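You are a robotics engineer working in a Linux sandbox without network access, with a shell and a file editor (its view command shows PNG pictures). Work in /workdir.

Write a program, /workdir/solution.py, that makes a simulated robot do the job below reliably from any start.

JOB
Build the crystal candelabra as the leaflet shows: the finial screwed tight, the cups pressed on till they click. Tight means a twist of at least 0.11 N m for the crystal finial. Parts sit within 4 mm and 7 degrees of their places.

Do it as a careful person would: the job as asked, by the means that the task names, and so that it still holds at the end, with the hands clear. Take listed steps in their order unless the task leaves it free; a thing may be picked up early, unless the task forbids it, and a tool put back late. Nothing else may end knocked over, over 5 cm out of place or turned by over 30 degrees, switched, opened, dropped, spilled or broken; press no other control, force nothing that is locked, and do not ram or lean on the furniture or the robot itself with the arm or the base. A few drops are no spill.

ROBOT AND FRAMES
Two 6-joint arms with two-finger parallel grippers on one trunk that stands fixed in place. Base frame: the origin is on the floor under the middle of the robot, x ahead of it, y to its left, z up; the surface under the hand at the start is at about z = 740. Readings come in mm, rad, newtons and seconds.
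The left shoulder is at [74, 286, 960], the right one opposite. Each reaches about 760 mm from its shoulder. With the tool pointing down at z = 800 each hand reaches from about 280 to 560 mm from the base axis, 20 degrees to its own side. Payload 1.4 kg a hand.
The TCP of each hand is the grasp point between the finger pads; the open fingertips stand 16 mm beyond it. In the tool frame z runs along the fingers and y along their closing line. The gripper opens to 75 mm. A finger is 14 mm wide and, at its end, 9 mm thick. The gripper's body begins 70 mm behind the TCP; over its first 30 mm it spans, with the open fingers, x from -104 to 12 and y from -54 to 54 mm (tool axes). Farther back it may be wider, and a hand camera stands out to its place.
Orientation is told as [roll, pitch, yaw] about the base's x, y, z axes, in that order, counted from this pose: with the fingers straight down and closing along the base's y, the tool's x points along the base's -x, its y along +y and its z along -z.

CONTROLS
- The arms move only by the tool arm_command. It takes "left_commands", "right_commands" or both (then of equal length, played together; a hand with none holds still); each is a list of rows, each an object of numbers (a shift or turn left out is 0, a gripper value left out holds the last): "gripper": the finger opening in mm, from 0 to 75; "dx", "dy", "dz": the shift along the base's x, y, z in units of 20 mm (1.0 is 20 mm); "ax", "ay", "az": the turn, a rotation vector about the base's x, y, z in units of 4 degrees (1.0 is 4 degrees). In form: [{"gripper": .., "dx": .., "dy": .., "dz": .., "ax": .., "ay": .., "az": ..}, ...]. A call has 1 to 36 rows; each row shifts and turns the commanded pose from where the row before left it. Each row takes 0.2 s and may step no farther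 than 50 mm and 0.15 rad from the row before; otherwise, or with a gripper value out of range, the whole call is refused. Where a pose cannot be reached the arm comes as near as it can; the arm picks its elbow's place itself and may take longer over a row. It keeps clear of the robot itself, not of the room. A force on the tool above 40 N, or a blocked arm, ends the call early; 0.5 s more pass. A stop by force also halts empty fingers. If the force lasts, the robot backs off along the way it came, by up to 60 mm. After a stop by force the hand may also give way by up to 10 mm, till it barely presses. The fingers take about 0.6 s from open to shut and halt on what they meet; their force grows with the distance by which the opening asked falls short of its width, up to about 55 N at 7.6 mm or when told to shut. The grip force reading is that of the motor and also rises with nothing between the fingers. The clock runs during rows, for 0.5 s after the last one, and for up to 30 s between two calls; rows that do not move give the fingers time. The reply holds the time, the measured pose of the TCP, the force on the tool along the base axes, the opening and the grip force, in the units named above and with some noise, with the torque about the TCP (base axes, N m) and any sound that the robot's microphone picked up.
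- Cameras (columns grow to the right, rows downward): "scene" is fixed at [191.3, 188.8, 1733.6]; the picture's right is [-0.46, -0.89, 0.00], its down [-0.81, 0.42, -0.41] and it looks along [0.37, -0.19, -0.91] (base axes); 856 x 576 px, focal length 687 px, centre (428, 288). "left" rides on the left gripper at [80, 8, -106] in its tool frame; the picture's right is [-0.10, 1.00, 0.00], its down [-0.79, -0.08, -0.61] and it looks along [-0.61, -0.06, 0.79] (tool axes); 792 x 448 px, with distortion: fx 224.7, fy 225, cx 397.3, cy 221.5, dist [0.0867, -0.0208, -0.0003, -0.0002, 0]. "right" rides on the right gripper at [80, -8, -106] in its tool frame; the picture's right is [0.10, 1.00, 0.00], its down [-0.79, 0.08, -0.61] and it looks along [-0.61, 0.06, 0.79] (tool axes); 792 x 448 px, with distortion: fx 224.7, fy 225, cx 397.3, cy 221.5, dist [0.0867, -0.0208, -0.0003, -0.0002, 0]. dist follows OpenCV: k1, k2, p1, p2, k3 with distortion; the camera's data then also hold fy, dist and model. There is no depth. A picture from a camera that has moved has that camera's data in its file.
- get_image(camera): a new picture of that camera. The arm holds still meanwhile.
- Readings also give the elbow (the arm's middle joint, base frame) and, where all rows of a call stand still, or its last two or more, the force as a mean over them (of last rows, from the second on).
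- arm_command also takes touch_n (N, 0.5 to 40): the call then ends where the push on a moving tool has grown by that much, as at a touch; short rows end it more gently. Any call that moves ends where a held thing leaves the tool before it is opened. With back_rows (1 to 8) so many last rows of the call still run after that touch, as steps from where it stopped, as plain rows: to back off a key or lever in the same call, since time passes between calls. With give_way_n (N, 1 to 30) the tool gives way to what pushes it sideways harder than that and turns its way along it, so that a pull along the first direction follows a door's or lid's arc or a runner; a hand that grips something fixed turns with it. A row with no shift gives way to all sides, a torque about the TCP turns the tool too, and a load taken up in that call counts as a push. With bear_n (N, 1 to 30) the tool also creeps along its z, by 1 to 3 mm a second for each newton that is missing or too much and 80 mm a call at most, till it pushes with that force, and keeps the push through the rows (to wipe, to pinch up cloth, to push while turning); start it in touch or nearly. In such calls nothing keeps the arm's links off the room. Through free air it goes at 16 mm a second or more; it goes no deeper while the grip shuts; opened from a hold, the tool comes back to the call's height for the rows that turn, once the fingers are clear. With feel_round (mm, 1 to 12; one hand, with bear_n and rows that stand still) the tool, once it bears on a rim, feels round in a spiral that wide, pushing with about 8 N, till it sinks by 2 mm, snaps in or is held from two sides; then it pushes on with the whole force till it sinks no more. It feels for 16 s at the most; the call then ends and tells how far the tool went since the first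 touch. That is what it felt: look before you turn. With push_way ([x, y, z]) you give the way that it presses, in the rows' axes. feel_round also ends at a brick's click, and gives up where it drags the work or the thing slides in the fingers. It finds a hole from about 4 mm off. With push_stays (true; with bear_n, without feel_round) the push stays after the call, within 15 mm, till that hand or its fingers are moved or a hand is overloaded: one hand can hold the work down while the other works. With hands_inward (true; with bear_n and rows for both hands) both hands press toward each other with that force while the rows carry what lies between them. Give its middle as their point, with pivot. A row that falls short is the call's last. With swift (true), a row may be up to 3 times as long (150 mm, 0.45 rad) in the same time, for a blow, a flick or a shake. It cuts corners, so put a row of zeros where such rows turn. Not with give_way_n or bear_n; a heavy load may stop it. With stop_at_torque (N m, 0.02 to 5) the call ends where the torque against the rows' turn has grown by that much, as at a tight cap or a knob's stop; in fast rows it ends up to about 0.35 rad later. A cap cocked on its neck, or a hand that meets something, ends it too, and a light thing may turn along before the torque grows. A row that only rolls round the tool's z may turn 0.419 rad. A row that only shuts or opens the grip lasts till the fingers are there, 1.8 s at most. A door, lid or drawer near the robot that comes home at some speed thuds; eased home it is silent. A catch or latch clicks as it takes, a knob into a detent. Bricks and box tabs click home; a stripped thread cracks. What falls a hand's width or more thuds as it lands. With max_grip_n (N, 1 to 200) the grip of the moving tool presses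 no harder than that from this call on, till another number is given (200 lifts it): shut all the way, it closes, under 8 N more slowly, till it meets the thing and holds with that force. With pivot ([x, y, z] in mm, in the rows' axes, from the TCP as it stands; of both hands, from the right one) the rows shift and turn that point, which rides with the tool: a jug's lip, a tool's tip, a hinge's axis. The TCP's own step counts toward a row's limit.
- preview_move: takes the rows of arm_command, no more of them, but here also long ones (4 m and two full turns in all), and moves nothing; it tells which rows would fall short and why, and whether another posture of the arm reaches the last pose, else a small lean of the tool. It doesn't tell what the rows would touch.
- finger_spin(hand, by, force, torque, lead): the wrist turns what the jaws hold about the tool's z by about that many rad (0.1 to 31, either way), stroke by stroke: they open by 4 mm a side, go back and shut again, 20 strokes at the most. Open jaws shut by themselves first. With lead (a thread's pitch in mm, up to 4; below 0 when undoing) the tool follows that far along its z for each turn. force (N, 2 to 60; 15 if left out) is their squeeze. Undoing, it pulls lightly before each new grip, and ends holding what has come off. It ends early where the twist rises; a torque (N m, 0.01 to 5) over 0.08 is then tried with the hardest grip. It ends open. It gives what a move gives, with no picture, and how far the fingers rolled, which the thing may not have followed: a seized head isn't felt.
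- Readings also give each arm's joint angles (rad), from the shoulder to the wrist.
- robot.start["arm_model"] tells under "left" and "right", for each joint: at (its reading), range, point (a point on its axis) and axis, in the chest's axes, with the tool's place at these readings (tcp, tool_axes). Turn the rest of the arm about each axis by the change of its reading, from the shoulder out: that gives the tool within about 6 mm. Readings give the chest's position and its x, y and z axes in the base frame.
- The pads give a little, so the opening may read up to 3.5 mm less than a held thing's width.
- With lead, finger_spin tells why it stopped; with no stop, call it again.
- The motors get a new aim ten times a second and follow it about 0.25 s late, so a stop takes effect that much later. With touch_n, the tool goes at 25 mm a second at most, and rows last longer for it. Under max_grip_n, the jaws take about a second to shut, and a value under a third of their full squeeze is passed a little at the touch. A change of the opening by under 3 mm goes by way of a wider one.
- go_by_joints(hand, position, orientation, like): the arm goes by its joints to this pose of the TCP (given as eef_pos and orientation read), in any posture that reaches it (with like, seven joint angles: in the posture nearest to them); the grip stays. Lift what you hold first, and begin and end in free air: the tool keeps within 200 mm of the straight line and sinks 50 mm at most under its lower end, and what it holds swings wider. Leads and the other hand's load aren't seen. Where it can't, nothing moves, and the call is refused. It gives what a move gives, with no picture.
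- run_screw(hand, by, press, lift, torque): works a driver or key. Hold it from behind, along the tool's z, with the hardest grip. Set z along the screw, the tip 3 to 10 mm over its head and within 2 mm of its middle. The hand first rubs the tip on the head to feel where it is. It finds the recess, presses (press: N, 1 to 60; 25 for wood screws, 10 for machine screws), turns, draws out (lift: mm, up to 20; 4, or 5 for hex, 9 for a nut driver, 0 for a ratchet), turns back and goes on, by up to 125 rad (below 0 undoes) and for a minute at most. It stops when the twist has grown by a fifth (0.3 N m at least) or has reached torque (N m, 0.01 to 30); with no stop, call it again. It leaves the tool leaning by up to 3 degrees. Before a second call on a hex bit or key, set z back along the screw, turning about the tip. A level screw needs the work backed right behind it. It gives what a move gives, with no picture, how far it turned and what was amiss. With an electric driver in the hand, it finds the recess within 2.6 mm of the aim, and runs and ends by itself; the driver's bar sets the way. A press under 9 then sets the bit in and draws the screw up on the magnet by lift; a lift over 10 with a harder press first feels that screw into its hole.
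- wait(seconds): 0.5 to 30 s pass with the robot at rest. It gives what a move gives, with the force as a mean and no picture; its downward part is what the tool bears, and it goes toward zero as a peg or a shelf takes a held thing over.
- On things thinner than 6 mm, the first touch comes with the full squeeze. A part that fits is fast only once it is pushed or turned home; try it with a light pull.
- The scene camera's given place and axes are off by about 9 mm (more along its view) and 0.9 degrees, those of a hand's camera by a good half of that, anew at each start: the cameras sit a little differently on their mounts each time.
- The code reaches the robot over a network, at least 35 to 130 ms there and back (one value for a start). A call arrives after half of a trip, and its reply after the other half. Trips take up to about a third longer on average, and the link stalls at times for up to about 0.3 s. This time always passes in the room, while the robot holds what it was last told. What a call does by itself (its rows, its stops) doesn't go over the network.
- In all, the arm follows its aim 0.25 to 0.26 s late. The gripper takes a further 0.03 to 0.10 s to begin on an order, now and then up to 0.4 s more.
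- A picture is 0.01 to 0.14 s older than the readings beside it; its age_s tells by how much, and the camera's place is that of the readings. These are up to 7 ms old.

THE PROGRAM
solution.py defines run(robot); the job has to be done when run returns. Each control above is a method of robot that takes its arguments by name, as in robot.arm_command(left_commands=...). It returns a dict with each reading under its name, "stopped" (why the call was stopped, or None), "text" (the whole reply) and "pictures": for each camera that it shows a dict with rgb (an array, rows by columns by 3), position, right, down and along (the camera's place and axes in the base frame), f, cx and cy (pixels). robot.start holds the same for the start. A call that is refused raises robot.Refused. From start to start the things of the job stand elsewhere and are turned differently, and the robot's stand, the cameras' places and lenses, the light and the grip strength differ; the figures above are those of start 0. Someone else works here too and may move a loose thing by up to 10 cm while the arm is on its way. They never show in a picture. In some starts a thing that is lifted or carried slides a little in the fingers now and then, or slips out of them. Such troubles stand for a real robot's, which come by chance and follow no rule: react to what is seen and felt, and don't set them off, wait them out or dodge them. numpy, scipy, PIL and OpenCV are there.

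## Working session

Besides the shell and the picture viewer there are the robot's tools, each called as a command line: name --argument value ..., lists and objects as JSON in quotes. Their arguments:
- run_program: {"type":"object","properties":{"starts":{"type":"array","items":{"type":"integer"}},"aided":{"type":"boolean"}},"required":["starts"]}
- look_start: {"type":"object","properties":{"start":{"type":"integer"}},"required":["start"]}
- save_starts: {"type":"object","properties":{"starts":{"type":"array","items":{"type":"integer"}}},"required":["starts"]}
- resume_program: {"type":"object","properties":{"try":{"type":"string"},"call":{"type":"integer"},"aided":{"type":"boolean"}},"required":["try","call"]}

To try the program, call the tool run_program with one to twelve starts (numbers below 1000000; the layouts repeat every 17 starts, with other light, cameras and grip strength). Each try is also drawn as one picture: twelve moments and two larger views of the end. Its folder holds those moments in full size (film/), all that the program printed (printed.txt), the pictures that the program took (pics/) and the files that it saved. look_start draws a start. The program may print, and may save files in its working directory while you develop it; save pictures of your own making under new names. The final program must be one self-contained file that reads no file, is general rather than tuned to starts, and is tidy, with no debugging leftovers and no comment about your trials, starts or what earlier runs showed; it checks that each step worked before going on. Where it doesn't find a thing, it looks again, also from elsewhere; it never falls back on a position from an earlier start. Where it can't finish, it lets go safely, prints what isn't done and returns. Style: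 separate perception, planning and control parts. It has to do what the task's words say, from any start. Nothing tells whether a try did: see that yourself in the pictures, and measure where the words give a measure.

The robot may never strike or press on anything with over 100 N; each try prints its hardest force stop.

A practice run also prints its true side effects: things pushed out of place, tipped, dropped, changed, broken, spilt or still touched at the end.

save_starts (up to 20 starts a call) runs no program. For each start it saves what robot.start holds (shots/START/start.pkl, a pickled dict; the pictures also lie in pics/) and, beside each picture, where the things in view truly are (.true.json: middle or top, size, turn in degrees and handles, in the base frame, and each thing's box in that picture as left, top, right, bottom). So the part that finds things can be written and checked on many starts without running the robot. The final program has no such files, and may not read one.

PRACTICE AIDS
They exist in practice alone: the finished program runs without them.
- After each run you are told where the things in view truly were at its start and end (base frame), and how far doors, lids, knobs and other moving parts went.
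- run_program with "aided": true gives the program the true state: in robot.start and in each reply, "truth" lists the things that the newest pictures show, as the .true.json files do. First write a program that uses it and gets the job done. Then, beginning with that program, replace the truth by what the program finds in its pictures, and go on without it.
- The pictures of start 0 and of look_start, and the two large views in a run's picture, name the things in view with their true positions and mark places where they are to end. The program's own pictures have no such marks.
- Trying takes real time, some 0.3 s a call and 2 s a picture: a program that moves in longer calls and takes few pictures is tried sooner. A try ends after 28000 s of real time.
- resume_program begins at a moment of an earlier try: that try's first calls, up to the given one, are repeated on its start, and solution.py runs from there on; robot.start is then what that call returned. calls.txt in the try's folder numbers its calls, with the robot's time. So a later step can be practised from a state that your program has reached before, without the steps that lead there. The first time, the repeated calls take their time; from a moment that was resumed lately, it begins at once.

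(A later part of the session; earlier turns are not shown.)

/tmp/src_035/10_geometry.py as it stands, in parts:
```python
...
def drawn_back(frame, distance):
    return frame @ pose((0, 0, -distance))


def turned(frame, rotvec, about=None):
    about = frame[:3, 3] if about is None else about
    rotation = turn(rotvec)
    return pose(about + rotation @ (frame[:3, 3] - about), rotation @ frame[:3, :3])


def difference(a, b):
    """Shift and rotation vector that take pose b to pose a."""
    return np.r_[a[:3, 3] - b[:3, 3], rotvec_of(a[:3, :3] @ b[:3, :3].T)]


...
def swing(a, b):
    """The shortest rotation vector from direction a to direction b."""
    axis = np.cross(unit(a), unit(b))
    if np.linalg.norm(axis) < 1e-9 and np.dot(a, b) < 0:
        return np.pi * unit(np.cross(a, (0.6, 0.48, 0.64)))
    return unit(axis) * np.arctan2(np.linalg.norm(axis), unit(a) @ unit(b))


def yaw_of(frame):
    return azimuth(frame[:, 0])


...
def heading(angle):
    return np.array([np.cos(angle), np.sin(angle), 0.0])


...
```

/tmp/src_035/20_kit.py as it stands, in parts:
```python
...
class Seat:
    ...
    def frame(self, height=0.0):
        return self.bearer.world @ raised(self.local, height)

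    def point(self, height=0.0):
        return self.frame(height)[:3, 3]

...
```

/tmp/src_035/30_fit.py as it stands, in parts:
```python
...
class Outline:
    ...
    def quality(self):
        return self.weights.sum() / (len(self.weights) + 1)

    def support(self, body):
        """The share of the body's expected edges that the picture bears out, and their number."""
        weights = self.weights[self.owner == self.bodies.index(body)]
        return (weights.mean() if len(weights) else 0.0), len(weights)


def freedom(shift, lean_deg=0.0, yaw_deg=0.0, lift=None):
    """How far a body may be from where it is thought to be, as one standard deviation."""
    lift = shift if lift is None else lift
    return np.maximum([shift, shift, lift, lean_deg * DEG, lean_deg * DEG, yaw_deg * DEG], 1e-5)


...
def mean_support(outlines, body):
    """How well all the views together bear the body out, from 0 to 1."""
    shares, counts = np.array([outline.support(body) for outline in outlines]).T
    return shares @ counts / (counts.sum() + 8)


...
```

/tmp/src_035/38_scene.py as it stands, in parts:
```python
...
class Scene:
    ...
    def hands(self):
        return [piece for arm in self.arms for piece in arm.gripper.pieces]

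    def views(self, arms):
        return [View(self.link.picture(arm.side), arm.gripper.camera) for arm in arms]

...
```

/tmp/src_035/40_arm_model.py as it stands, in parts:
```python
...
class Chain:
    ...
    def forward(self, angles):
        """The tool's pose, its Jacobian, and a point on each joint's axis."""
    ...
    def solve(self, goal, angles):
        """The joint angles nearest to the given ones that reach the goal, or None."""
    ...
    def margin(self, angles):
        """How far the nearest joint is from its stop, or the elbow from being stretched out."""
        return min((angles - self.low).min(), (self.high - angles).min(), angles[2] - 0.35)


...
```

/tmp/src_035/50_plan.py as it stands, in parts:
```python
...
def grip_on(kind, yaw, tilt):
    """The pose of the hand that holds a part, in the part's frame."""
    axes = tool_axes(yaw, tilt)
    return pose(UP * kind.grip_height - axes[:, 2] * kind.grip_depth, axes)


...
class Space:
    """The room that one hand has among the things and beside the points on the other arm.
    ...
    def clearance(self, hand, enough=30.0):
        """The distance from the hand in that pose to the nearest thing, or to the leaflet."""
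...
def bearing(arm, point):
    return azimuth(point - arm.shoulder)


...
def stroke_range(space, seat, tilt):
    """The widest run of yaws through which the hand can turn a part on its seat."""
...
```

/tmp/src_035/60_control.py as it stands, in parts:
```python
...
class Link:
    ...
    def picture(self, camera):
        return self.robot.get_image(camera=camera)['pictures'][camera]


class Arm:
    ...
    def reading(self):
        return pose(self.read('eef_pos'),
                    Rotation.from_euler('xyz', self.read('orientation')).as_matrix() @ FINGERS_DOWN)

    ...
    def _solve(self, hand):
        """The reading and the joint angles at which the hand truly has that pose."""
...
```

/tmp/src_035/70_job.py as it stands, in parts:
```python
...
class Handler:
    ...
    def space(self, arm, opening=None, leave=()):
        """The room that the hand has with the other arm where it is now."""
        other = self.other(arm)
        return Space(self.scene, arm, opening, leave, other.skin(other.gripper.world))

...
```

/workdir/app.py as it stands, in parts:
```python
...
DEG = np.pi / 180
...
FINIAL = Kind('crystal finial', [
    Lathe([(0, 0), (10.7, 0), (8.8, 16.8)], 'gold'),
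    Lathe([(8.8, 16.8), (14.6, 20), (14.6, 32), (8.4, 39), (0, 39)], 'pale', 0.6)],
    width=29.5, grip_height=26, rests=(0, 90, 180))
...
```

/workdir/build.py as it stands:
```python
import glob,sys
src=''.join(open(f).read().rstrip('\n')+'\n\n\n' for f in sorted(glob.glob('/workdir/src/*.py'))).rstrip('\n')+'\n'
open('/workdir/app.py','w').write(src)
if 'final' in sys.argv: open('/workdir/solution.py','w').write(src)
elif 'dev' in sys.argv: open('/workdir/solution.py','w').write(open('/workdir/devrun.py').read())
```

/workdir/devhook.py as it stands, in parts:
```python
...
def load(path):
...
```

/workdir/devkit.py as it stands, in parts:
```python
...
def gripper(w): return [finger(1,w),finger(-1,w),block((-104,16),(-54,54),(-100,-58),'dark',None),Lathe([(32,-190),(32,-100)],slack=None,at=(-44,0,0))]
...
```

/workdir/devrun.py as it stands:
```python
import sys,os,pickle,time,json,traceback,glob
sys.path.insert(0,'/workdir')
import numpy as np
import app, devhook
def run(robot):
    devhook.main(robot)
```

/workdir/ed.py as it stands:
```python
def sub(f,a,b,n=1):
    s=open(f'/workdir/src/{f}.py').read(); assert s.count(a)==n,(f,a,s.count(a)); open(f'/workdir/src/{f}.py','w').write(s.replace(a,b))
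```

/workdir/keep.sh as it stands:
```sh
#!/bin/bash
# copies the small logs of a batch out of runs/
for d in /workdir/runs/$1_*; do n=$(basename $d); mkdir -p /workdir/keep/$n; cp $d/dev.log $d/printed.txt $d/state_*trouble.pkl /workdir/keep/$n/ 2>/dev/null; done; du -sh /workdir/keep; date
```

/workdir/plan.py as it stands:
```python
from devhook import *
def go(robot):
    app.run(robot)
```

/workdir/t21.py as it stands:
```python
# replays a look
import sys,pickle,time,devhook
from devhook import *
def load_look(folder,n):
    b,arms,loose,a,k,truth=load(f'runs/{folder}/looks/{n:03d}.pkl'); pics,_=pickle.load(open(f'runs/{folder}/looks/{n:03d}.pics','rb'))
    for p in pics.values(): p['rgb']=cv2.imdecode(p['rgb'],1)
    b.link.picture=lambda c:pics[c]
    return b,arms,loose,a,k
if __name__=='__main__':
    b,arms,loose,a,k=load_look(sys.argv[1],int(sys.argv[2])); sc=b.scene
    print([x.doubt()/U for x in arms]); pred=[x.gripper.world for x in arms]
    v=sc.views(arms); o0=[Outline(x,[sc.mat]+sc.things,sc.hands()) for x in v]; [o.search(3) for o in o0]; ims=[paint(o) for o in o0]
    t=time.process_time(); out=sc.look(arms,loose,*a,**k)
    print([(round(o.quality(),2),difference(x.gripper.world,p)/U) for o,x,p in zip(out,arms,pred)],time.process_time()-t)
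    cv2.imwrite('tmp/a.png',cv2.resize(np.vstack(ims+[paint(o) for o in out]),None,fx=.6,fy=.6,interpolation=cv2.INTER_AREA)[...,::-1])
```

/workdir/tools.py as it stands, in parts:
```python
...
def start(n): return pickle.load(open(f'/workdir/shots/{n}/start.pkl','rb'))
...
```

```bash
cd /workdir; ./keep.sh 036; cat brief.py | head -30; grep -n '^##' runs/036_start208/dev.log | grep -v twist | cut -c1-170 | sed -n '18,60p'; for d in runs/036_*; do echo $d $(grep '## twist' $d/dev.log | awk '{printf "%s ", $3}' | tail -c 90) stop:$(grep -c 'torque grew' $d/dev.log) n:$(grep -c '## twist' $d/dev.log); done
```

```text
6.3M	/workdir/keep
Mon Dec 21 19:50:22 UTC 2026
import sys,re
# compact view of a dev.log: brief.py RUN FROM TO (call numbers)
run,a,b=sys.argv[1],int(sys.argv[2]),int(sys.argv[3]); cur=0
import glob
for l in open(glob.glob(f'/workdir/runs/{run}*/dev.log')[0] if '_' in run else run):
    m=re.match(r'(\d+) t([\d.]+) (\w) n(\d+) d\[(.*?)\] at\[(.*?)\] lag\[(.*?)\] F\[(.*?)\] T\[(.*?)\] w(\S+) g(\S+)(.*)',l)
    if m:
        cur=int(m[1]); f=lambda s,k=3:' '.join(s.split()[:k])
        l=f"{m[1]}{m[3]} n{m[4]} d {f(m[5])} at {f(m[6])} lag {f(m[7])} Fz {m[8].split()[-1]} w{m[10]}{re.sub(r'.stops so far: \d+.','',m[12]).replace('[]','').rstrip()[:150]}"
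    elif l.startswith('     ') and 'LOW' not in l:
        if not any(k in l for k in sys.argv[4:]) and sys.argv[4:]: continue
        l=re.sub(r' \+-\[.*?\]','',l)
    elif l.startswith('  LOOK'): l=re.sub(r' cpu\S+| d\[.*?\]','',l)
    if a<=cur<=b: print(re.sub(r' +',' ',l.rstrip()))
172:## pick crystal finial [ 383.8 -215.6  746.8] lean 0 right [15.  40.8]
197:## enter
207:## entered [-0.7 -0.1 -4.8]
249:## A step did not work: the fingers closed to 22.9 mm on the finial.
254:## A step did not work: the right hand stopped: right hand out of reach, approached as far as the arm can: row 2 (row 2: joint 4 at its end (1 is at the shoulder); sh
258:## A step did not work: the right hand stopped: right hand out of reach, approached as far as the arm can: row 3 (row 3: joint 4 at its end (1 is at the shoulder); sh
262:## A step did not work: the right hand stopped: right hand out of reach, approached as far as the arm can: row 2 (row 2: joint 4 at its end (1 is at the shoulder); sh
266:## A step did not work: the right hand stopped: right hand out of reach, approached as far as the arm can: row 3 (row 3: joint 4 at its end (1 is at the shoulder); sh
271:## pick crystal finial [495.1  10.3 915.8] lean 0 left [-33.6  39.3]
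472:## finial l t39 c309 583s in9
475:## pick pink crystal drop [ 536.2 -189.8  758.5] lean 0 left [-21.8  59. ]
481:## A step did not work: the pink crystal drop is not seen where it was.
498:## stock [] [('drop', [536.0, -190.0, 759.0], 0)]
501:## pick pink crystal drop [ 536.  -189.9  758.9] lean 0 left [-33.3  59.6]
525:## enter
532:## entered [-0.4 -0.  -7.1]
541:## drop l t60 c353 719s in6
543:## pick pink crystal drop [ 535.8 -134.7  758.6] lean 0 right [30.8 35.5]
569:## enter
578:## entered [ 0.9  0.  -5.8]
587:## drop r t34 c384 763s in8
589:## pick pink crystal drop [ 536.6 -244.8  758.6] lean 0 right [ 6.5 35.6]
616:## enter
625:## entered [ 1.1 -0.2 -4.9]
635:## drop r t35 c416 810s in8
637:## pick pink crystal drop [ 536.6 -299.9  758.6] lean 0 right [11.8 35.6]
664:## enter
670:## entered [ 0.1 -0.2 -5.1]
679:## drop r t36 c444 853s in5
681:## pick candle cup [ 456.  -135.1  746.8] lean 0 right [58.3 40.2]
710:## enter
721:## entered [ 0.2 -0.1 -5.4]
731:## cup r t40 c479 905s in10
733:## pick candle cup [ 456.1 -190.2  746.8] lean 0 right [63.5 40.2]
764:## enter
774:## entered [ 0.4 -0.4 -4.1]
784:## cup r t44 c515 962s in9
786:## pick candle cup [ 456.3 -245.2  746.8] lean 0 right [55.9 30.7]
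814:## enter
829:## entered [-0.4 -0.1 -5.1]
839:## cup r t30 c555 1016s in14
841:## pick candle cup [ 456.4 -300.3  746.8] lean 0 right [-0.1 30.2]
868:## enter
runs/036_start200 0 0.1 -0.0 0.2 0.0 0.1 -0.0 0.1 -0.0 0.1 0.0 0.4 0.1 0.1 0.1 -0.0 0.1 0.0 0.0 0.1 0.7 1.9 stop:1 n:45
runs/036_start201 .1 -0.0 0.1 0.0 0.0 0.1 0.1 0.1 0.2 0.0 0.1 0.0 0.0 0.2 1.4 1.6 -0.1 -0.0 0.0 0.6 2.4 2.0 stop:2 n:65
runs/036_start202 .1 0.0 0.0 0.0 -0.0 0.0 0.0 -0.0 0.0 0.0 0.0 0.1 0.1 -0.0 0.1 0.0 0.0 0.1 0.4 1.0 0.8 1.3 stop:1 n:40
runs/036_start203 -0.0 -0.0 0.1 0.0 -0.0 0.0 0.0 0.0 -0.0 0.0 0.1 0.1 0.0 -0.0 0.0 0.1 -0.0 0.1 0.2 1.4 2.1 stop:1 n:50
runs/036_start204 0.0 0.0 -0.1 0.0 0.0 -0.0 -0.0 0.1 -0.1 0.1 0.2 0.1 -0.1 0.1 0.1 -0.0 0.6 0.9 0.7 0.6 1.6 stop:1 n:44
runs/036_start205 0 -0.0 0.0 0.0 -0.0 -0.1 -0.0 0.0 0.0 0.0 0.1 0.1 0.1 0.0 0.0 0.1 0.0 0.0 0.5 1.0 1.6 2.1 stop:1 n:45
runs/036_start206 0.1 0.0 0.0 0.1 -0.0 -0.0 -0.0 -0.0 0.1 0.1 0.2 0.1 -0.0 0.0 -0.0 0.2 0.4 0.3 0.9 0.3 3.1 stop:1 n:39
runs/036_start207 0.0 0.0 0.0 -0.0 -0.0 -0.0 -0.0 -0.0 0.0 0.0 0.1 0.1 -0.0 0.1 0.0 0.3 0.4 0.5 0.9 1.3 2.1 stop:1 n:37
runs/036_start208 -0.0 0.0 -0.0 0.1 -0.0 -0.0 0.0 -0.1 -0.0 0.0 0.2 0.1 1.7 9.3 0.2 0.0 0.1 0.1 0.2 2.4 1.5 stop:0 n:30
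runs/036_start209 0.0 0.0 0.0 -0.0 0.0 -0.0 -0.0 0.0 -0.0 0.1 0.1 0.1 2.2 -0.0 0.1 0.0 0.4 0.8 1.2 1.0 1.5 stop:1 n:37
runs/036_start210 -0.0 0.0 0.0 0.0 0.1 0.1 0.0 0.0 0.1 0.0 0.1 0.1 0.7 0.7 0.6 0.1 0.1 0.1 -0.1 0.1 0.1 1.3 stop:1 n:52
runs/036_start211 1 0.0 0.0 0.0 -0.0 -0.0 -0.0 0.0 0.0 0.0 0.1 0.1 -0.0 0.1 0.0 0.1 0.3 0.1 0.1 1.2 0.9 1.7 stop:1 n:40
```

```bash
cd /workdir; sed -n '207,272p' runs/036_start208/dev.log | sed 's/lag\(\[[^]]*\]\) /lag\1 /' | cut -c1-215 | awk 'NR<4 || NR>24'
```

```text
## entered [-0.7 -0.1 -4.8]
153 t253.4 l n5 d[ 40.8  70.6 -23.7  -2.8   0.1 -20.2] at[427.8 209.5 979.4] lag[-2.2 -0.5 -1.4  0.6 -0.3  0.3] F[-2.9, -0.3, -0.7] T[0.02, -0.01, 0.03] w74.7 g0.1   
154 t256.1 r n10 d[ -2.9  -0.8 -13.   -4.7  -1.3 -59.7] at[497.4  -9.9 950.1] lag[ 5.  -0.5 16.4  0.6 -2.   0. ] F[-4.2, -4.1, 0.7] T[0.06, -0.06, 0.01] w28.4 g31.5   
176 t319.0 r n18 d[ -0.7  -0.8   4.2   7.    0.  119.8] at[497.6  -7.  949. ] lag[ 1.9  2.2  3.3 -0.1 -0.2 -0.2] F[-0.9, 0.1, -0.2] T[-0.07, -0.04, -0.05] w43.2 g0.1   
177 t320.6 r n1 d[0. 0. 0. 0. 0. 0.] at[498.1  -6.4 945. ] lag[ 2.4  2.8 -0.7 -0.  -0.2  0.1] F[-0.7, 0.3, -0.3] T[-0.07, 0.01, -0.01] w29.3 g21.4 {'max_grip_n': 25}  
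178 t324.9 r n18 d[   0.4    1.1   -4.5   -6.7   -0.3 -119.8] at[497.2  -8.7 940.5] lag[ 1.1 -0.6 -0.8  0.5  0.6 -0.6] F[-3.8, -4.4, 0.8] T[0.3, -0.27, 0.03] w28.7 g26.4   
179 t326.1 r n1 d[0. 0. 0. 0. 0. 0.] at[497.8  -6.6 942.8] lag[ 1.7  1.5  1.5  0.6 -0.  -0.5] F[4.3, 3.8, 1.0] T[0.0, 0.06, -0.01] w43.8 g0.0   
180 t330.4 r n18 d[ -0.7  -0.7   4.2   7.    0.  119.8] at[494.6  -6.8 942.3] lag[-0.8  2.  -3.1 -0.6  1.1 -0.2] F[2.0, 1.3, 0.7] T[-0.05, 0.05, 0.01] w43.8 g0.0   
181 t332.1 r n1 d[0. 0. 0. 0. 0. 0.] at[498.   -4.3 951.9] lag[ 2.6  4.5  6.5  0.6 -0.7  0.5] F[3.3, 1.3, 2.3] T[-0.14, 0.11, 0.05] w29.6 g21.3 {'max_grip_n': 25}  
182 t336.6 r n18 d[   1.     0.4   -4.5   -6.7   -0.3 -119.9] at[499.6 -10.1 947.2] lag[ 3.2 -1.7  6.3 -0.4 -0.2  0. ] F[3.0, 2.3, 1.5] T[-0.01, -0.02, -0.03] w29.6 g22.0   
183 t337.6 r n1 d[0. 0. 0. 0. 0. 0.] at[499.5  -7.2 942.2] lag[ 3.1  1.2  1.3 -0.1  0.1  0. ] F[1.3, 1.0, 1.0] T[0.0, 0.04, 0.01] w43.8 g0.1   
184 t341.9 r n18 d[ -1.   -0.4   4.2   7.    0.  119.9] at[495.4  -7.9 943.4] lag[ 0.   0.9 -1.7 -0.4  0.9 -0.2] F[-3.8, -0.7, 0.0] T[0.01, -0.02, -0.05] w43.8 g0.3   
185 t343.4 r n1 d[0. 0. 0. 0. 0. 0.] at[497.5  -5.5 946.5] lag[ 2.1  3.3  1.4  0.2  0.3 -0. ] F[-1.3, -0.3, 0.7] T[0.11, -0.17, -0.04] w28.3 g21.0 {'max_grip_n': 25}  
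186 t347.8 r n18 d[   0.1    1.6   -4.5   -6.7   -0.4 -119.7] at[497.8  -9.2 942.9] lag[ 2.3 -2.   2.3 -0.5  0.6  0.1] F[-2.3, -3.6, 0.3] T[0.0, -0.1, 0.05] w28.2 g26.1   
187 t349.2 r n1 d[0. 0. 0. 0. 0. 0.] at[498.   -9.7 944.1] lag[ 2.5 -2.5  3.5 -0.4  0.5  0.1] F[1.4, 0.3, 0.1] T[0.01, 0.02, 0.01] w43.3 g0.0   
188 t353.5 r n18 d[  0.2  -2.2   4.4   7.    0.  119.6] at[492.4  -8.4 937.5] lag[-3.3  1.  -7.5 -1.2  2.5 -0.3] F[0.1, 0.6, -0.3] T[0.0, 0.01, -0.03] w43.3 g0.2   
189 t355.1 r n1 d[0. 0. 0. 0. 0. 0.] at[498.1  -3.2 958.4] lag[ 2.4  6.2 13.4  1.6 -0.8  0.1] F[2.3, 1.9, 2.4] T[-0.11, 0.11, -0.03] w28.1 g20.8 {'max_grip_n': 25}  
190 t360.0 r n18 d[   0.6    1.    -4.7   -6.7   -0.3 -119.8] at[500.5 -10.3 952.3] lag[ 4.1 -1.9 12.   0.1 -0.9 -0. ] F[-0.7, -0.7, 2.7] T[0.06, 0.03, 0.03] w27.6 g26.5   
191 t360.9 r n1 d[0. 0. 0. 0. 0. 0.] at[501.6  -9.4 944.4] lag[ 5.2 -1.   4.1 -0.4 -0.4 -0.2] F[-0.8, -1.0, 0.2] T[-0.05, -0.01, -0.01] w43.4 g0.0   
192 t365.3 r n18 d[ -1.   -0.4   4.2   7.    0.  119.9] at[493.1  -6.9 938. ] lag[-2.3  1.9 -6.4 -1.   1.9  0. ] F[1.2, 0.2, -0.7] T[-0.04, -0.01, -0.01] w43.4 g0.5   
193 t367.1 r n1 d[0. 0. 0. 0. 0. 0.] at[499.4   1.3 963.1] lag[ 4.  10.1 18.7  3.  -1.5  0.2] F[-5.0, -2.2, 2.4] T[0.01, 0.0, -0.01] w22.9 g25.0 {'max_grip_n': 25}  
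## A step did not work: the fingers closed to 22.9 mm on the finial.
194 t368.1 l n0 d[0. 0. 0. 0. 0. 0.] at[429.3 209.6 980.2] lag[-0.7 -0.4 -0.6  0.4 -0.5  0.3] F[0.7, -1.0, 0.4] T[0.03, 0.04, -0.01] w74.7 g0.1 {'seconds': 0.5}  
194 t368.1 r n0 d[0. 0. 0. 0. 0. 0.] at[497.8   1.1 961.1] lag[ 2.4  9.9 16.7  2.4 -0.7  0.2] F[1.3, 0.3, 3.6] T[-0.05, 0.07, 0.0] w22.5 g22.8 {'seconds': 0.5}  
195 t369.1 r n1 d[0. 0. 0. 0. 0. 0.] at[496.8  -3.9 944.7] lag[1.4 4.9 0.3 0.3 0.5 0.3] F[-1.1, 0.2, -0.2] T[0.02, 0.01, 0.04] w41.7 g0.0   
196 t370.2 r n5 d[  5.  -23.6  34.9   0.3   0.5   0.3] at[499.6  -9.8 959.7] lag[ -0.8  22.7 -19.6   0.5  -1.4  -0.2] F[-2.2, -0.5, 0.7] T[0.04, -0.01, 0.06] w41.7 g0.1   ['right hand out of reach, approached as far
## A step did not work: the right hand stopped: right hand out of reach, approached as far as the arm can: row 2 (row 2: joint 4 at its end (1 is at the shoulder); short by 3.0 mm and 0.0 rad).
197 t371.3 l n0 d[0. 0. 0. 0. 0. 0.] at[429.3 209.6 980.2] lag[-0.7 -0.4 -0.6  0.4 -0.5  0.3] F[-0.2, -0.6, -0.1] T[0.02, 0.02, 0.01] w74.7 g0.1 {'seconds': 0.5}  
197 t371.3 r n0 d[0. 0. 0. 0. 0. 0.] at[498.7 -11.3 954.7] lag[ -1.7  21.2 -24.6   0.   -0.5  -0.3] F[-1.7, -0.7, -0.7] T[0.01, -0.02, 0.0] w41.7 g0.1 {'seconds': 0.5}  
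198 t372.5 r n5 d[  2.3 -30.1  29.6  -0.5   0.8  -0.1] at[496.7 -22.9 954.2] lag[ -5.2  17.  -35.1  -0.7   1.2  -0.1] F[2.2, 0.2, -0.9] T[-0.04, -0.02, -0.01] w41.7 g0.1   ['right hand out of reach, approached as fa
## A step did not work: the right hand stopped: right hand out of reach, approached as far as the arm can: row 3 (row 3: joint 4 at its end (1 is at the shoulder); short by 14.0 mm and 0.017 rad).
199 t373.6 l n0 d[0. 0. 0. 0. 0. 0.] at[429.3 209.6 980.2] lag[-0.7 -0.4 -0.6  0.4 -0.5  0.3] F[-0.4, -0.4, -0.4] T[0.02, -0.02, -0.01] w74.7 g0.1 {'seconds': 0.5}  
199 t373.6 r n0 d[0. 0. 0. 0. 0. 0.] at[496.  -23.1 951.9] lag[ -5.9  16.8 -37.4  -0.9   1.5   0. ] F[1.2, 1.9, -0.3] T[-0.01, 0.04, 0.01] w41.7 g0.1 {'seconds': 0.5}  
200 t374.7 r n5 d[  3.4 -28.2  32.7  -0.2   0.3   0.1] at[497.2 -27.8 965.4] lag[ -2.9  23.3 -21.5   0.7  -1.3  -0.3] F[-2.3, -1.8, -0.7] T[-0.02, 0.01, -0.02] w41.7 g0.1   ['right hand out of reach, approached as f
## A step did not work: the right hand stopped: right hand out of reach, approached as far as the arm can: row 2 (row 2: joint 4 at its end (1 is at the shoulder); short by 8.0 mm and 0.0 rad).
201 t375.8 l n0 d[0. 0. 0. 0. 0. 0.] at[429.3 209.6 980.2] lag[-0.7 -0.4 -0.6  0.4 -0.5  0.3] F[-0.4, -0.2, 0.4] T[-0.01, 0.02, 0.04] w74.7 g0.0 {'seconds': 0.5}  
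201 t375.8 r n0 d[0. 0. 0. 0. 0. 0.] at[497.1 -27.7 965.6] lag[ -3.   23.4 -21.3   0.7  -1.3  -0.3] F[0.2, 0.5, 0.2] T[0.0, -0.01, 0.03] w41.7 g0.0 {'seconds': 0.5}  
202 t377.0 r n5 d[  3.1 -28.3  34.9   0.    0.    0. ] at[498.1 -36.6 973.8] lag[ -2.2  19.5 -26.5   0.2  -0.6  -0.2] F[1.1, 0.1, 0.1] T[-0.04, -0.01, -0.03] w41.7 g0.1   ['right hand out of reach, approached as far
## A step did not work: the right hand stopped: right hand out of reach, approached as far as the arm can: row 3 (row 3: joint 4 at its end (1 is at the shoulder); short by 16.0 mm and 0.0 rad).
203 t378.0 l n0 d[0. 0. 0. 0. 0. 0.] at[429.3 209.6 980.2] lag[-0.7 -0.4 -0.6  0.4 -0.5  0.3] F[0.0, 0.4, -0.1] T[0.01, 0.02, 0.02] w74.7 g0.0 {'seconds': 0.5}  
203 t378.0 r n0 d[0. 0. 0. 0. 0. 0.] at[498.1 -36.6 973.9] lag[ -2.2  19.5 -26.4   0.2  -0.6  -0.2] F[1.0, 0.9, -0.1] T[0.0, -0.01, -0.02] w41.7 g0.1 {'seconds': 0.5}  
204 t381.4 r n12 d[-153.1 -248.2   29.3  -15.5    8.5  -74.2] at[ 341.5 -283.3 1001.2] lag[-3.5  1.5 -1.9  0.1  1.   0.5] F[0.4, 1.0, -1.6] T[-0.02, -0.05, -0.03] w41.7 g0.2   
205 t384.4 l n11 d[  65.  -202.9    8.4    0.8   -3.4   40.3] at[493.5   6.  990.1] lag[-1.5 -1.1  0.9  0.1 -0.1 -0. ] F[0.8, -1.6, 0.5] T[0.02, 0.03, -0.01] w49.2 g0.1   
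## pick crystal finial [495.1  10.3 915.8] lean 0 left [-33.6  39.3]
  LOOK 29 cpu1.2 l q0.76/894 d[-1.1 -1.2 -0.3  0.1 -0.1  0.1]
```

```bash
cd /workdir; export OMP_NUM_THREADS=1 OPENBLAS_NUM_THREADS=1; python3 - <<'E'
import pickle,numpy as np
np.set_printoptions(precision=3,suppress=True,linewidth=200)
st=pickle.load(open('shots/206/start.pkl','rb')); print(np.array(st['arm_model']['right']['range']).T)
R=pickle.load(open('runs/036_start208/replies.pkl','rb'))
for n,k,r in R:
    if 186<=n<=198 or 152<=n<=160: print(n,np.array(r['right_joint angles']),r['right_eef_pos'],r['right_width'],[l for l in r['text'].split('\n') if 'joint' in l and 'angles' not in l][:1])
for s in (200,203,206,210):
  R=pickle.load(open(f'runs/036_start{s}/replies.pkl','rb'))
  A=np.array([r['right_joint angles'] for n,k,r in R if 165<=n<=200]); print(s,A.min(0),A.max(0))
E
grep -n 'pick crystal finial' -A14 runs/036_start208/dev.log | head -40 | grep -v '^[0-9]*-[0-9]* t' | cut -c1-220; sed -n '185,196p' runs/036_start208/dev.log | grep -v '^[0-9]* t'| cut -c1-220
```

```text
[[-2.583 -1.536  0.     0.035 -1.536  0.035 -2.059]
 [ 3.019  2.059  0.     3.054  1.536  3.107  2.059]]
152 [ 0.579  0.609  0.     1.222  0.693  1.531 -0.031] [497.7, -7.1, 950.1] 28.7 ["right joints allow a turn about the tool's z of: [2.094, -2.094]"]
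153 [ 0.579  0.609  0.     1.222  0.693  1.531 -0.03 ] [497.6, -7.2, 949.8] 28.7 ["left joints allow a turn about the tool's z of: [0.873, -3.316]"]
154 [0.703 0.934 0.    0.623 1.292 2.159 1.014] [497.4, -9.9, 950.1] 28.4 ["right joints allow a turn about the tool's z of: [1.047, -0.349]"]
155 [0.703 0.932 0.    0.639 1.288 2.15  1.014] [495.4, -9.9, 946.4] 43.5 ["right joints allow a turn about the tool's z of: [1.047, -0.349]"]
156 [ 0.454  1.021  0.     0.476  1.414  0.904 -1.124] [495.3, -8.4, 948.1] 43.5 ["right joints allow a turn about the tool's z of: [0.0, -0.873]"]
157 [ 0.452  0.998  0.     0.508  1.377  0.899 -1.119] [498.3, -6.3, 953.3] 29.9 ["right joints allow a turn about the tool's z of: [0.0, -0.873]"]
158 [0.703 0.934 0.    0.641 1.281 2.154 1.016] [496.8, -9.2, 945.5] 29.9 ["right joints allow a turn about the tool's z of: [1.047, -0.349]"]
159 [0.703 0.932 0.    0.646 1.279 2.154 1.016] [496.1, -9.6, 944.9] 43.9 ["right joints allow a turn about the tool's z of: [1.047, -0.349]"]
160 [ 0.454  1.012  0.     0.489  1.41   0.904 -1.124] [494.3, -8.7, 949.1] 43.9 ["right joints allow a turn about the tool's z of: [0.0, -0.873]"]
186 [0.702 0.96  0.    0.6   1.306 2.154 1.014] [497.8, -9.2, 942.9] 28.2 ["right joints allow a turn about the tool's z of: [1.047, -0.175]"]
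187 [0.7   0.96  0.    0.599 1.306 2.154 1.012] [498.0, -9.7, 944.1] 43.3 ["right joints allow a turn about the tool's z of: [1.047, -0.349]"]
188 [ 0.456  1.084  0.     0.394  1.47   0.906 -1.112] [492.4, -8.4, 937.5] 43.3 ["right joints allow a turn about the tool's z of: [0.0, -0.873]"]
189 [ 0.454  1.037  0.     0.415  1.428  0.885 -1.117] [498.1, -3.2, 958.4] 28.1 ["right joints allow a turn about the tool's z of: [0.0, -0.873]"]
190 [0.7   0.946 0.    0.597 1.3   2.164 1.014] [500.5, -10.3, 952.3] 27.6 ["right joints allow a turn about the tool's z of: [1.047, -0.175]"]
191 [0.7   0.97  0.    0.581 1.306 2.164 1.018] [501.6, -9.4, 944.4] 43.4 ["right joints allow a turn about the tool's z of: [1.047, -0.175]"]
192 [ 0.457  1.086  0.     0.387  1.47   0.904 -1.119] [493.1, -6.9, 938.0] 43.4 ["right joints allow a turn about the tool's z of: [0.0, -0.873]"]
193 [ 0.456  1.023  0.     0.431  1.401  0.869 -1.114] [499.4, 1.3, 963.1] 22.9 ["right joints allow a turn about the tool's z of: [0.0, -0.873]"]
194 [ 0.457  1.059  0.     0.363  1.447  0.869 -1.114] [497.8, 1.1, 961.1] 22.5 []
195 [ 0.457  1.072  0.     0.394  1.447  0.894 -1.122] [496.8, -3.9, 944.7] 41.7 ["right joints allow a turn about the tool's z of: [0.0, -0.873]"]
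196 [ 0.445  1.087  0.     0.302  1.504  0.895 -1.134] [499.6, -9.8, 959.7] 41.7 ['right hand out of reach, approached as far as the arm can: row 2 (row 2: joint 4 at its end (1 is at the shoulder); short by 3.0 mm and 0.0 rad)']
197 [ 0.443  1.096  0.     0.304  1.513  0.894 -1.136] [498.7, -11.3, 954.7] 41.7 []
198 [ 0.424  1.108  0.     0.276  1.567  0.894 -1.159] [496.7, -22.9, 954.2] 41.7 ['right hand out of reach, approached as far as the arm can: row 3 (row 3: joint 4 at its end (1 is at the shoulder); short by 14.0 mm and 0.017 rad)']
200 [ 0.456  0.888  0.     0.689  1.23   0.929 -1.084] [0.716 0.908 0.    0.724 1.26  2.166 1.079]
203 [ 0.449  0.721  0.     0.949  1.054  0.935 -1.056] [0.724 0.756 0.    1.012 1.107 2.183 1.122]
206 [ 0.426  0.796  0.     0.731  1.141  0.897 -1.138] [0.684 0.887 0.    0.897 1.292 2.126 1.021]
210 [ 0.468  0.792  0.     0.864  1.075  0.93  -1.031] [0.737 0.81  0.    0.902 1.115 2.175 1.154]
172:## pick crystal finial [ 383.8 -215.6  746.8] lean 0 right [15.  40.8]
173-  LOOK 25 cpu0.9 r q0.70/1155 d[ 2.9  2.8  0.4  0.1 -0.1 -0. ]
174-     LOW foot@495,11:0.44/67
175-     crystal finial 0.73/80 moved[ 0.5 -0.2  0.   0.   0.   0. ] +-[0.3 0.2 0.  0.  0.  0. ] at[ 384.3 -215.8  746.8] lean0.0 err[-2.6  0.6  0.5] true[386.0, -230.0, 767.0] tilt0 yaw-179.0
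180-  LOOK 26 cpu0.9 r q0.70/920 d[ 0.8 -0.3  0.8 -0.1 -0.1 -0.3]
181-     LOW foot@496,10:0.41/68
182-     foot 0.45/68 moved[ 0.7 -1.   0.  -0.1  0.1  0. ] +-[0.5 0.5 0.  0.2 0.2 0. ] at[495.7   9.5 746.8] lean0.2 [([494.0, -3.0, 838.0], -89.0, 0)]
183-     crystal finial 0.74/83 moved[-0.4  0.1 -1.3  0.5 -0.1 -0. ] +-[0.7 0.3 0.3 0.6 0.7 0. ] at[ 383.8 -215.7  770.9] lean0.5 err[-2.8  1.4 -0.4] true[385.0, -230.0, 792.0] tilt0 yaw-179.0
184-     crown 0.71/90 moved[-0.1  0.   0.2  0.  -0.3 -0. ] +-[0.3 0.4 0.3 0.3 0.2 0.3] at[496.2   9.3 871.3] lean0.2 err[0.4 0.5 0.3] true[494.0, -4.0, 894.0] tilt0 yaw-87.0
--
271:## pick crystal finial [495.1  10.3 915.8] lean 0 left [-33.6  39.3]
272-  LOOK 29 cpu1.2 l q0.76/894 d[-1.1 -1.2 -0.3  0.1 -0.1  0.1]
273-     crystal finial 0.79/70 moved[-1.1  0.3  3.4  0.   0.   0. ] +-[0.8 0.6 0.8 0.  0.  0. ] at[494.   10.6 919.2] lean0.1 err[-0.9  0.3  0.9] true[494.0, -3.0, 939.0] tilt0 yaw133.0
  LOOK 27 cpu1.8 l q0.71/781 d[-0.2 -0.4  1.   0.1 -0.1  0.3] r q0.78/719 d[-0.1 -0.2 -3.  -0.4  0.4 -0. ]
     foot 0.64/61 0.80/19 moved[-0.7  0.6  0.   0.1  0.   0. ] +-[0.3 0.3 0.  0.1 0.1 0. ] at[495.   10.1 746.8] lean0.1 [([494.0, -3.0, 838.0], -89.0, 0)]
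     crystal finial 0.80/15 0.76/82 moved[ 0.3  0.  -0.1  0.   0.1  0. ] +-[0.4 0.3 0.2 0.6 0.6 0. ] at[496.8   9.8 943. ] lean1.0 err[ 1.  -0.1 -0.3] true[495.0, -3.0, 964.0] tilt1 yaw-159.0
     crown 0.71/287 0.77/491 moved[-0.1 -0.2 -0.1  0.   0.2  0.1] +-[0.2 0.2 0.2 0.1 0.1 0.1] at[495.5   9.5 871.3] lean0.1 err[0.4 0.2 0.3] true[494.0, -4.0, 894.0] tilt0 yaw-87.0
  LOOK 28 cpu1.6 l q0.72/776 d[-0.2  0.1  0.1  0.   0.   0. ] r q0.77/799 d[ 0.1 -0.4  0.3 -0.1 -0.  -0.2]
     foot 0.64/61 0.78/19 moved[-0.2  0.2  0.   0.   0.  -0. ] +-[0.3 0.3 0.  0.1 0.1 0. ] at[494.8  10.4 746.8] lean0.1 [([494.0, -3.0, 838.0], -89.0, 0)]
     crystal finial 0.80/16 0.75/83 moved[-0.2 -0.  -0.   0.  -0.  -0. ] +-[0.3 0.3 0.2 0.3 0.3 0. ] at[493.7  10.  934. ] lean0.7 err[-0.  -0.2 -0.3] true[493.0, -3.0, 955.0] tilt1 yaw-158.0
     crown 0.73/286 0.77/548 moved[-0.1  0.   0.1 -0.1 -0.1 -0. ] +-[0.2 0.2 0.2 0.1 0.1 0.1] at[495.3   9.6 871.4] lean0.1 err[0.4 0.3 0.4] true[494.0, -4.0, 894.0] tilt0 yaw-87.0
```

```bash
cd /workdir; export OMP_NUM_THREADS=1 OPENBLAS_NUM_THREADS=1; python3 - <<'E'
from ed import sub
sub('50_plan','''    """The widest run of yaws through which the hand can turn a part on its seat."""''','''    """The widest run of yaws through which the hand can turn a part on its seat and leave it."""''')
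sub('50_plan','''    free = [space.arm.margin(hand) > 0.08 and space.clearance(hand) > 8 for hand in hands]
''','''    free = [min(space.arm.margin(hand), space.arm.margin(drawn_back(hand, 45))) > 0.06
            and space.clearance(hand) > 8 for hand in hands]
''')
E
python3 build.py dev; python3 - <<'E'
from devhook import *
for s in range(200,212):
    b=load(glob.glob(f'runs/036_start{s}/state_*_crown.pkl')[0]); sc=b.scene; seat=sc.seats[4]; out=[]
    for arm in b.arms:
        sp=Space(sc,arm,43.5,[]); lo,hi=stroke_range(sp,seat,40*DEG); mid=bearing(arm,seat.point())-yaw_of(seat.frame())
        el=[arm._solve(seat.frame(4)@grip_on(FINIAL,y,40*DEG))[1][2] for y in (lo,hi)]
        out.append(f'{arm.side} {(lo-mid)/DEG:.0f}..{(hi-mid)/DEG:.0f} elbow {el[0]:.2f} {el[1]:.2f}')
    print(s,*out)
E
sed -n '475,503p' runs/036_start208/dev.log | grep -v '^[0-9]* t'| cut -c1-200; grep -n 'follow candle cup' -B3 -A5 runs/036_start200/dev.log | cut -c1-230 | head -40
```

```text
200 left -50..60 elbow 0.94 0.72 right -60..60 elbow 0.74 0.75
201 left -50..60 elbow 0.96 0.71 right -60..60 elbow 0.87 0.83
202 left -60..60 elbow 0.73 0.79 right -60..60 elbow 0.81 0.92
203 left -60..50 elbow 0.69 0.94 right -60..60 elbow 1.00 1.01
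204 left -60..60 elbow 0.78 0.82 right -60..60 elbow 0.77 0.68
205 left -50..50 elbow 0.74 0.82 right -60..60 elbow 0.80 0.79
206 left -50..50 elbow 0.83 0.73 right -60..50 elbow 0.88 0.98
207 left -60..50 elbow 0.77 1.02 right -60..60 elbow 0.78 0.86
208 left -50..50 elbow 0.89 0.86 right -60..50 elbow 0.65 0.87
209 left -60..60 elbow 0.71 0.80 right -60..60 elbow 0.83 0.83
210 left -50..50 elbow 0.95 0.97 right -60..60 elbow 0.90 0.85
211 left -50..50 elbow 0.85 0.93 right -60..60 elbow 0.70 0.76
## pick pink crystal drop [ 536.2 -189.8  758.5] lean 0 left [-21.8  59. ]
follow rack [ 536.2 -217.1  746.8] False [ 536.2 -217.1  746.8]
follow candle cup [ 456.6 -300.4  746.8] False [ 456.6 -300.4  746.8]
  LOOK 61 cpu6.6 l q0.07/616 d[0. 0. 0. 0. 0. 0.]
     LOW rack@536,-217:0.16/212 crown@501,22:0.21/37 drop@536,-300:0.19/38 drop@536,-245:0.23/46 drop@536,-135:0.26/35 drop@538,-192:0.22/48 cup@457,-300:0.03/30 candle@611,-190:0.21/45 candle@612,-29
     pink crystal drop 0.26/48 moved[ 2.2 -2.   0.   0.   0.   0. ] +-[0.9 0.6 0.  0.  0.  0. ] at[ 538.5 -191.8  758.5] lean0.4 err[-0.8 -3.5 -0.3] true[537.0, -202.0, 797.0] tilt0 yaw-89.0
## A step did not work: the pink crystal drop is not seen where it was.
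  LOOK 62 cpu0.5 l q0.76/583 d[-0.2  1.   1.1 -0.2  0.1  0.2]
  LOOK 63 cpu0.7 l q0.75/629 d[-0.8 -1.5 -1.3  0.2  0.  -0. ]
  LOOK 64 cpu0.7 l q0.73/670 d[-0.2  0.8  0.7 -0.  -0.1  0.3]
  LOOK 65 cpu0.9 r q0.72/1098 d[ 0.3  0.6 -0.1  0.  -0.5 -0. ]
  LOOK 66 cpu0.7 r q0.70/933 d[-0.7  0.3  0.6  0.1 -0.1 -0.2]
  LOOK 67 cpu0.6 r q0.69/946 d[-0.5 -0.4  0.2 -0.2 -0.6 -0.2]
     LOW bead@501,22:0.35/21
follow rack [ 536.2 -217.1  746.8] True [ 536.1 -217.2  746.8]
## stock [] [('drop', [536.0, -190.0, 759.0], 0)]
## pick pink crystal drop [ 536.  -189.9  758.9] lean 0 left [-33.3  59.6]
  LOOK 68 cpu1.0 l q0.73/555 d[-0.6  0.4 -0.9  0.4 -0.2 -0.1]
     LOW crown@501,22:0.33/22
728-## cup r t40 c454 810s in6
729-455 t818.3 r n18 d[-100.1 -179.4 -135.7   -1.8    1.4   30.1] at[ 456.  -205.3  823.9] lag[ 1.7 -0.1  1.5 -0.  -0.2  0.7] F[0.2, 0.6, 0.1] T[-0.05, 0.01, 0.01] w48.7 g0.0   
730-## pick candle cup [ 458.  -207.6  745.5] lean 0 right [61.7 34.9]
731:## follow candle cup [ 452.  -214.2  745.5] True [ 425.  -220.1  745.5]
732-  LOOK 100 cpu2.2 r q0.66/829 d[-0.5  0.8  0.4 -0.1 -0.1 -0.1]
733-     LOW foot@496,-8:0.40/47 rack@539,-236:0.45/242
734-     candle cup 0.69/126 moved[-33.  -12.5  -0.    0.    0.    0. ] +-[0.1 0.2 0.  0.  0.  0. ] at[ 425.  -220.2  745.5] lean0.0 err[7.5 3.6 0. ] true[415.0, -220.0, 764.0] tilt0 yaw179.0
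735-## A step did not work: the candle cup has been moved.
736-457 t821.7 l n0 d[0. 0. 0. 0. 0. 0.] at[475.2 124.1 986.8] lag[ 0.1  0.4 -0.7  0.  -0.5  0.8] F[-1.0, -0.9, 1.0] T[-0.01, 0.0, 0.03] w74.6 g0.0 {'seconds': 0.5}  
737-457 t821.7 r n0 d[0. 0. 0. 0. 0. 0.] at[ 455.8 -205.3  823.8] lag[ 1.5 -0.1  1.4 -0.  -0.2  0.7] F[0.0, 0.5, 0.6] T[-0.04, 0.03, 0.01] w48.7 g0.1 {'seconds': 0.5}  
738-458 t827.2 r n16 d[-34.8 -11.7  -2.5  -0.9   2.2 -84.5] at[ 419.6 -215.7  819.9] lag[ 0.1  1.2 -0.1  0.2 -0.1  0.7] F[-1.3, -0.5, 0.6] T[0.05, -0.03, 0.01] w48.7 g0.1   
739-## pick candle cup [ 425.  -220.2  745.5] lean 0 right [-23.   34.8]
740:## follow candle cup [ 435.4 -230.5  745.5] True [ 387.2 -234.8  745.5]
741-  LOOK 101 cpu1.4 r q0.67/822 d[-0.2 -1.7 -0.6  0.3 -0.1 -0.3]
742-     LOW foot@496,-8:0.39/47
743-     candle cup 0.76/131 moved[-37.8 -14.7  -0.    0.    0.    0. ] +-[0.1 0.2 0.  0.  0.  0. ] at[ 387.2 -234.8  745.5] lean0.0 err[ 0.7 -0.1  0. ] true[384.0, -231.0, 764.0] tilt0 yaw179.0
744-## A step did not work: the candle cup has been moved.
745-460 t829.8 l n0 d[0. 0. 0. 0. 0. 0.] at[475.3 124.2 986.8] lag[ 0.2  0.5 -0.7 -0.1 -0.6  0.8] F[-0.2, -0.3, 0.1] T[-0.02, -0.02, 0.05] w74.6 g0.0 {'seconds': 0.5}  
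```

```bash
cd /workdir; export OMP_NUM_THREADS=1 OPENBLAS_NUM_THREADS=1; sed -n '470,476p' runs/036_start208/dev.log | cut -c1-220;  python3 t21.py 036_start208 61
```

```text
     crystal finial 0.72/67 0.62/20 moved[-0.7 -0.4  0.1  0.1 -0.  -0. ] +-[0.9 0.4 0.4 0.4 0.4 0. ] at[500.5  22.3 915.9] lean0.1 err[-0.5 -0.3  0.6] true[499.0, 9.0, 936.0] tilt0 yaw155.0
     crown 0.76/452 0.69/225 moved[ 0.  -0.1  0.5 -0.1  0.1  0.1] +-[0.3 0.2 0.2 0.1 0.2 0.1] at[501.1  21.7 871.6] lean0.1 err[-0.9  0.1 -0.4] true[500.0, 8.0, 895.0] tilt0 yaw-103.0
## finial l t39 c309 583s in9
310 t615.0 r n8 d[ 100.1 -195.5   11.5   -1.    10.4    5.3] at[ 341.8 -282.7 1003.9] lag[-2.2  0.6  1.8 -0.1 -0.2 -0.2] F[-2.8, 0.8, -1.7] T[0.02, -0.02, -0.02] w74.5 g0.1   
311 t618.6 l n13 d[  65.4 -207.9  -73.9   -6.6  -19.8  -19.3] at[ 535.  -192.   886.2] lag[-0.5 -1.7 -6.1  0.6  0.5  0.3] F[-1.5, 1.1, -0.2] T[0.0, -0.01, 0.04] w37.7 g0.1   
## pick pink crystal drop [ 536.2 -189.8  758.5] lean 0 left [-21.8  59. ]
follow rack [ 536.2 -217.1  746.8] False [ 536.2 -217.1  746.8]
[array([2.7, 2.3, 2.8, 0.5, 0.5, 0.5])]
follow rack [ 536.2 -217.1  746.8] False [ 536.2 -217.1  746.8]
follow candle cup [ 456.6 -300.4  746.8] False [ 456.6 -300.4  746.8]
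[(np.float64(0.21), array([0., 0., 0., 0., 0., 0.]))] 5.0499183819999995
```

View /workdir/tmp/a.png

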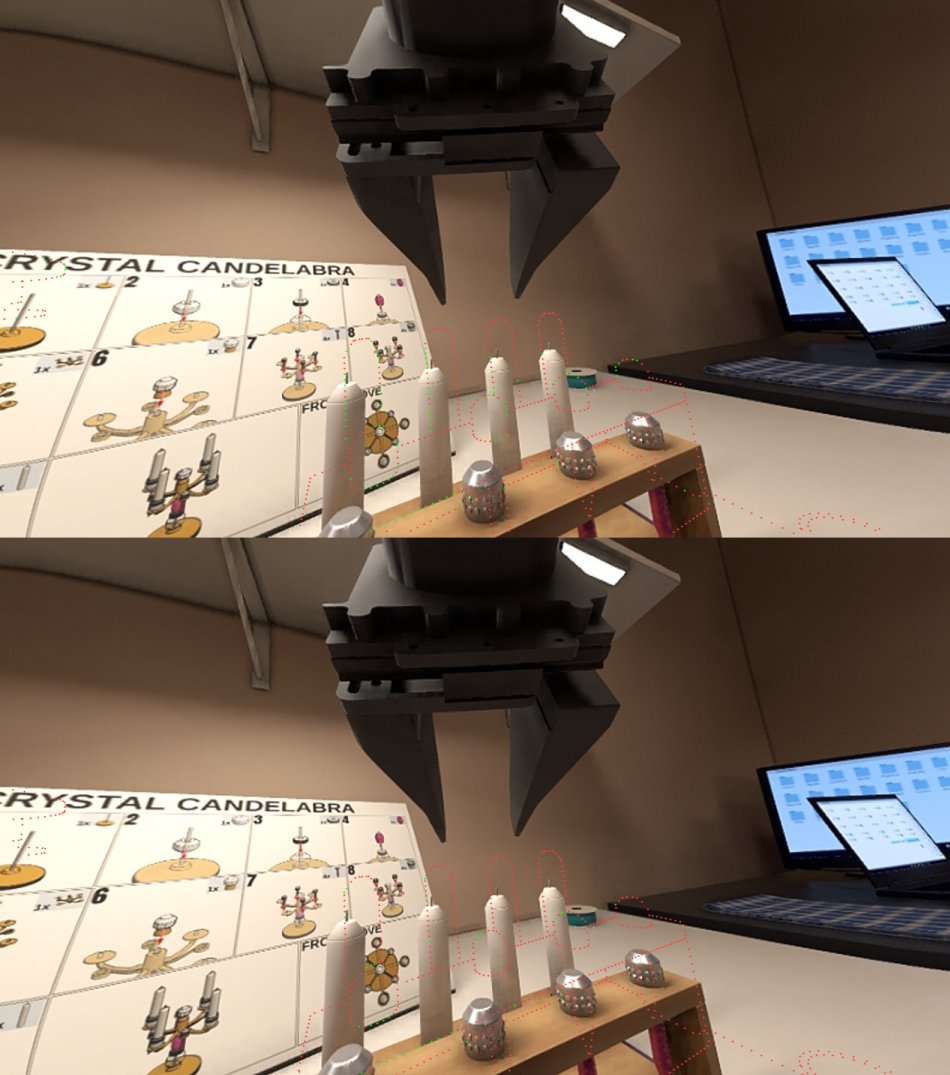

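```bash
cd /workdir; export OMP_NUM_THREADS=1 OPENBLAS_NUM_THREADS=1; cat > tmp/x.py <<'E'
import sys; sys.path.insert(0,'/workdir')
from t21 import *
np.set_printoptions(precision=2)
for folder,n in (('036_start208',61),('036_start208',68),('036_start206',3)):
    b,arms,loose,a,k=load_look(folder,n); sc=b.scene; arm=arms[0]; v=sc.views(arms)[0]; pic=b.link.picture(arm.side); exp=arm.gripper.world
    stated=arm.reading@arm.gripper.stated_mount
    print('pic vs reading',np.array(pic['position'])-stated[:3,3],np.degrees(swing(pic['along'],stated[:3,2])),pic.get('age_s'),'angles',arm.angles)
    res=[]
    for t in [np.zeros(3)]+[r*DEG*heading(k*np.pi/3) for k in range(6) for r in (6,12)]:
        arm.gripper.world=turned(exp,t,arm.gripper.camera.position)
        o=fit([v],[sc.mat]+sc.things,{arm.gripper:freedom(15,4,4)},(50,25,12,6,3),sc.hands()); res.append((o[0].quality(),mean_support(o,sc.mat),o[0].support(sc.mat)[1],arm.gripper.world))
    res.sort(key=first,reverse=True); print([(round(r[0],2),round(r[1],2),r[2]) for r in res[:5]])
    d=difference(res[0][3],exp); J=arm.chain.forward(arm.angles)[1]
    print(folder,n,'surprise',d/U,'joints deg',np.linalg.solve(J,d)/DEG,'total dev',difference(res[0][3],arm.reading)/U)
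E
python3 tmp/x.py
```

```text
pic vs reading [-1.29  0.1  -3.19] [-0.17 -0.39 -0.06] 0.031 angles [0.89 1.33 0.34 0.57 2.   0.32]
[(np.float64(0.75), np.float64(0.0), 0), (np.float64(0.35), np.float64(0.0), 0), (np.float64(0.34), np.float64(0.0), 0), (np.float64(0.3), np.float64(0.0), 0), (np.float64(0.3), np.float64(0.0), 0)]
036_start208 61 surprise [ 4.86 -7.15 24.33 -2.3  -2.38  0.01] joints deg [ 0.16  1.72 -6.9   1.8   0.38 -0.23] total dev [-4.32 -3.19 32.95 -2.34 -5.69 -1.15]
pic vs reading [-0.59  0.03 -0.52] [-0.04 -0.05  0.01] 0.031 angles [0.83 1.17 0.64 0.37 1.78 0.18]
[(np.float64(0.73), np.float64(0.45), 9), (np.float64(0.73), np.float64(0.45), 9), (np.float64(0.73), np.float64(0.45), 9), (np.float64(0.73), np.float64(0.45), 9), (np.float64(0.72), np.float64(0.45), 9)]
036_start208 68 surprise [-0.6   0.43 -0.94  0.43 -0.17 -0.16] joints deg [ 0.08 -0.14  0.41 -0.16  0.17 -0.39] total dev [-9.24  5.52  8.34  0.17 -3.98 -1.29]
pic vs reading [ 0.13 -0.21 -0.54] [-0.01  0.03 -0.01] 0.025 angles [0.21 0.06 1.87 0.86 1.62 0.24]
[(np.float64(0.56), np.float64(0.54), 141), (np.float64(0.56), np.float64(0.54), 141), (np.float64(0.56), np.float64(0.54), 141), (np.float64(0.36), np.float64(0.35), 220), (np.float64(0.35), np.float64(0.34), 223)]
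036_start206 3 surprise [ 1.37 18.56 -4.3   0.45 -5.66 -1.77] joints deg [ 3.8  -3.7   5.86 -7.54  2.64  4.96] total dev [-0.62 12.53 -5.16 -1.69 -3.   -1.48]
```

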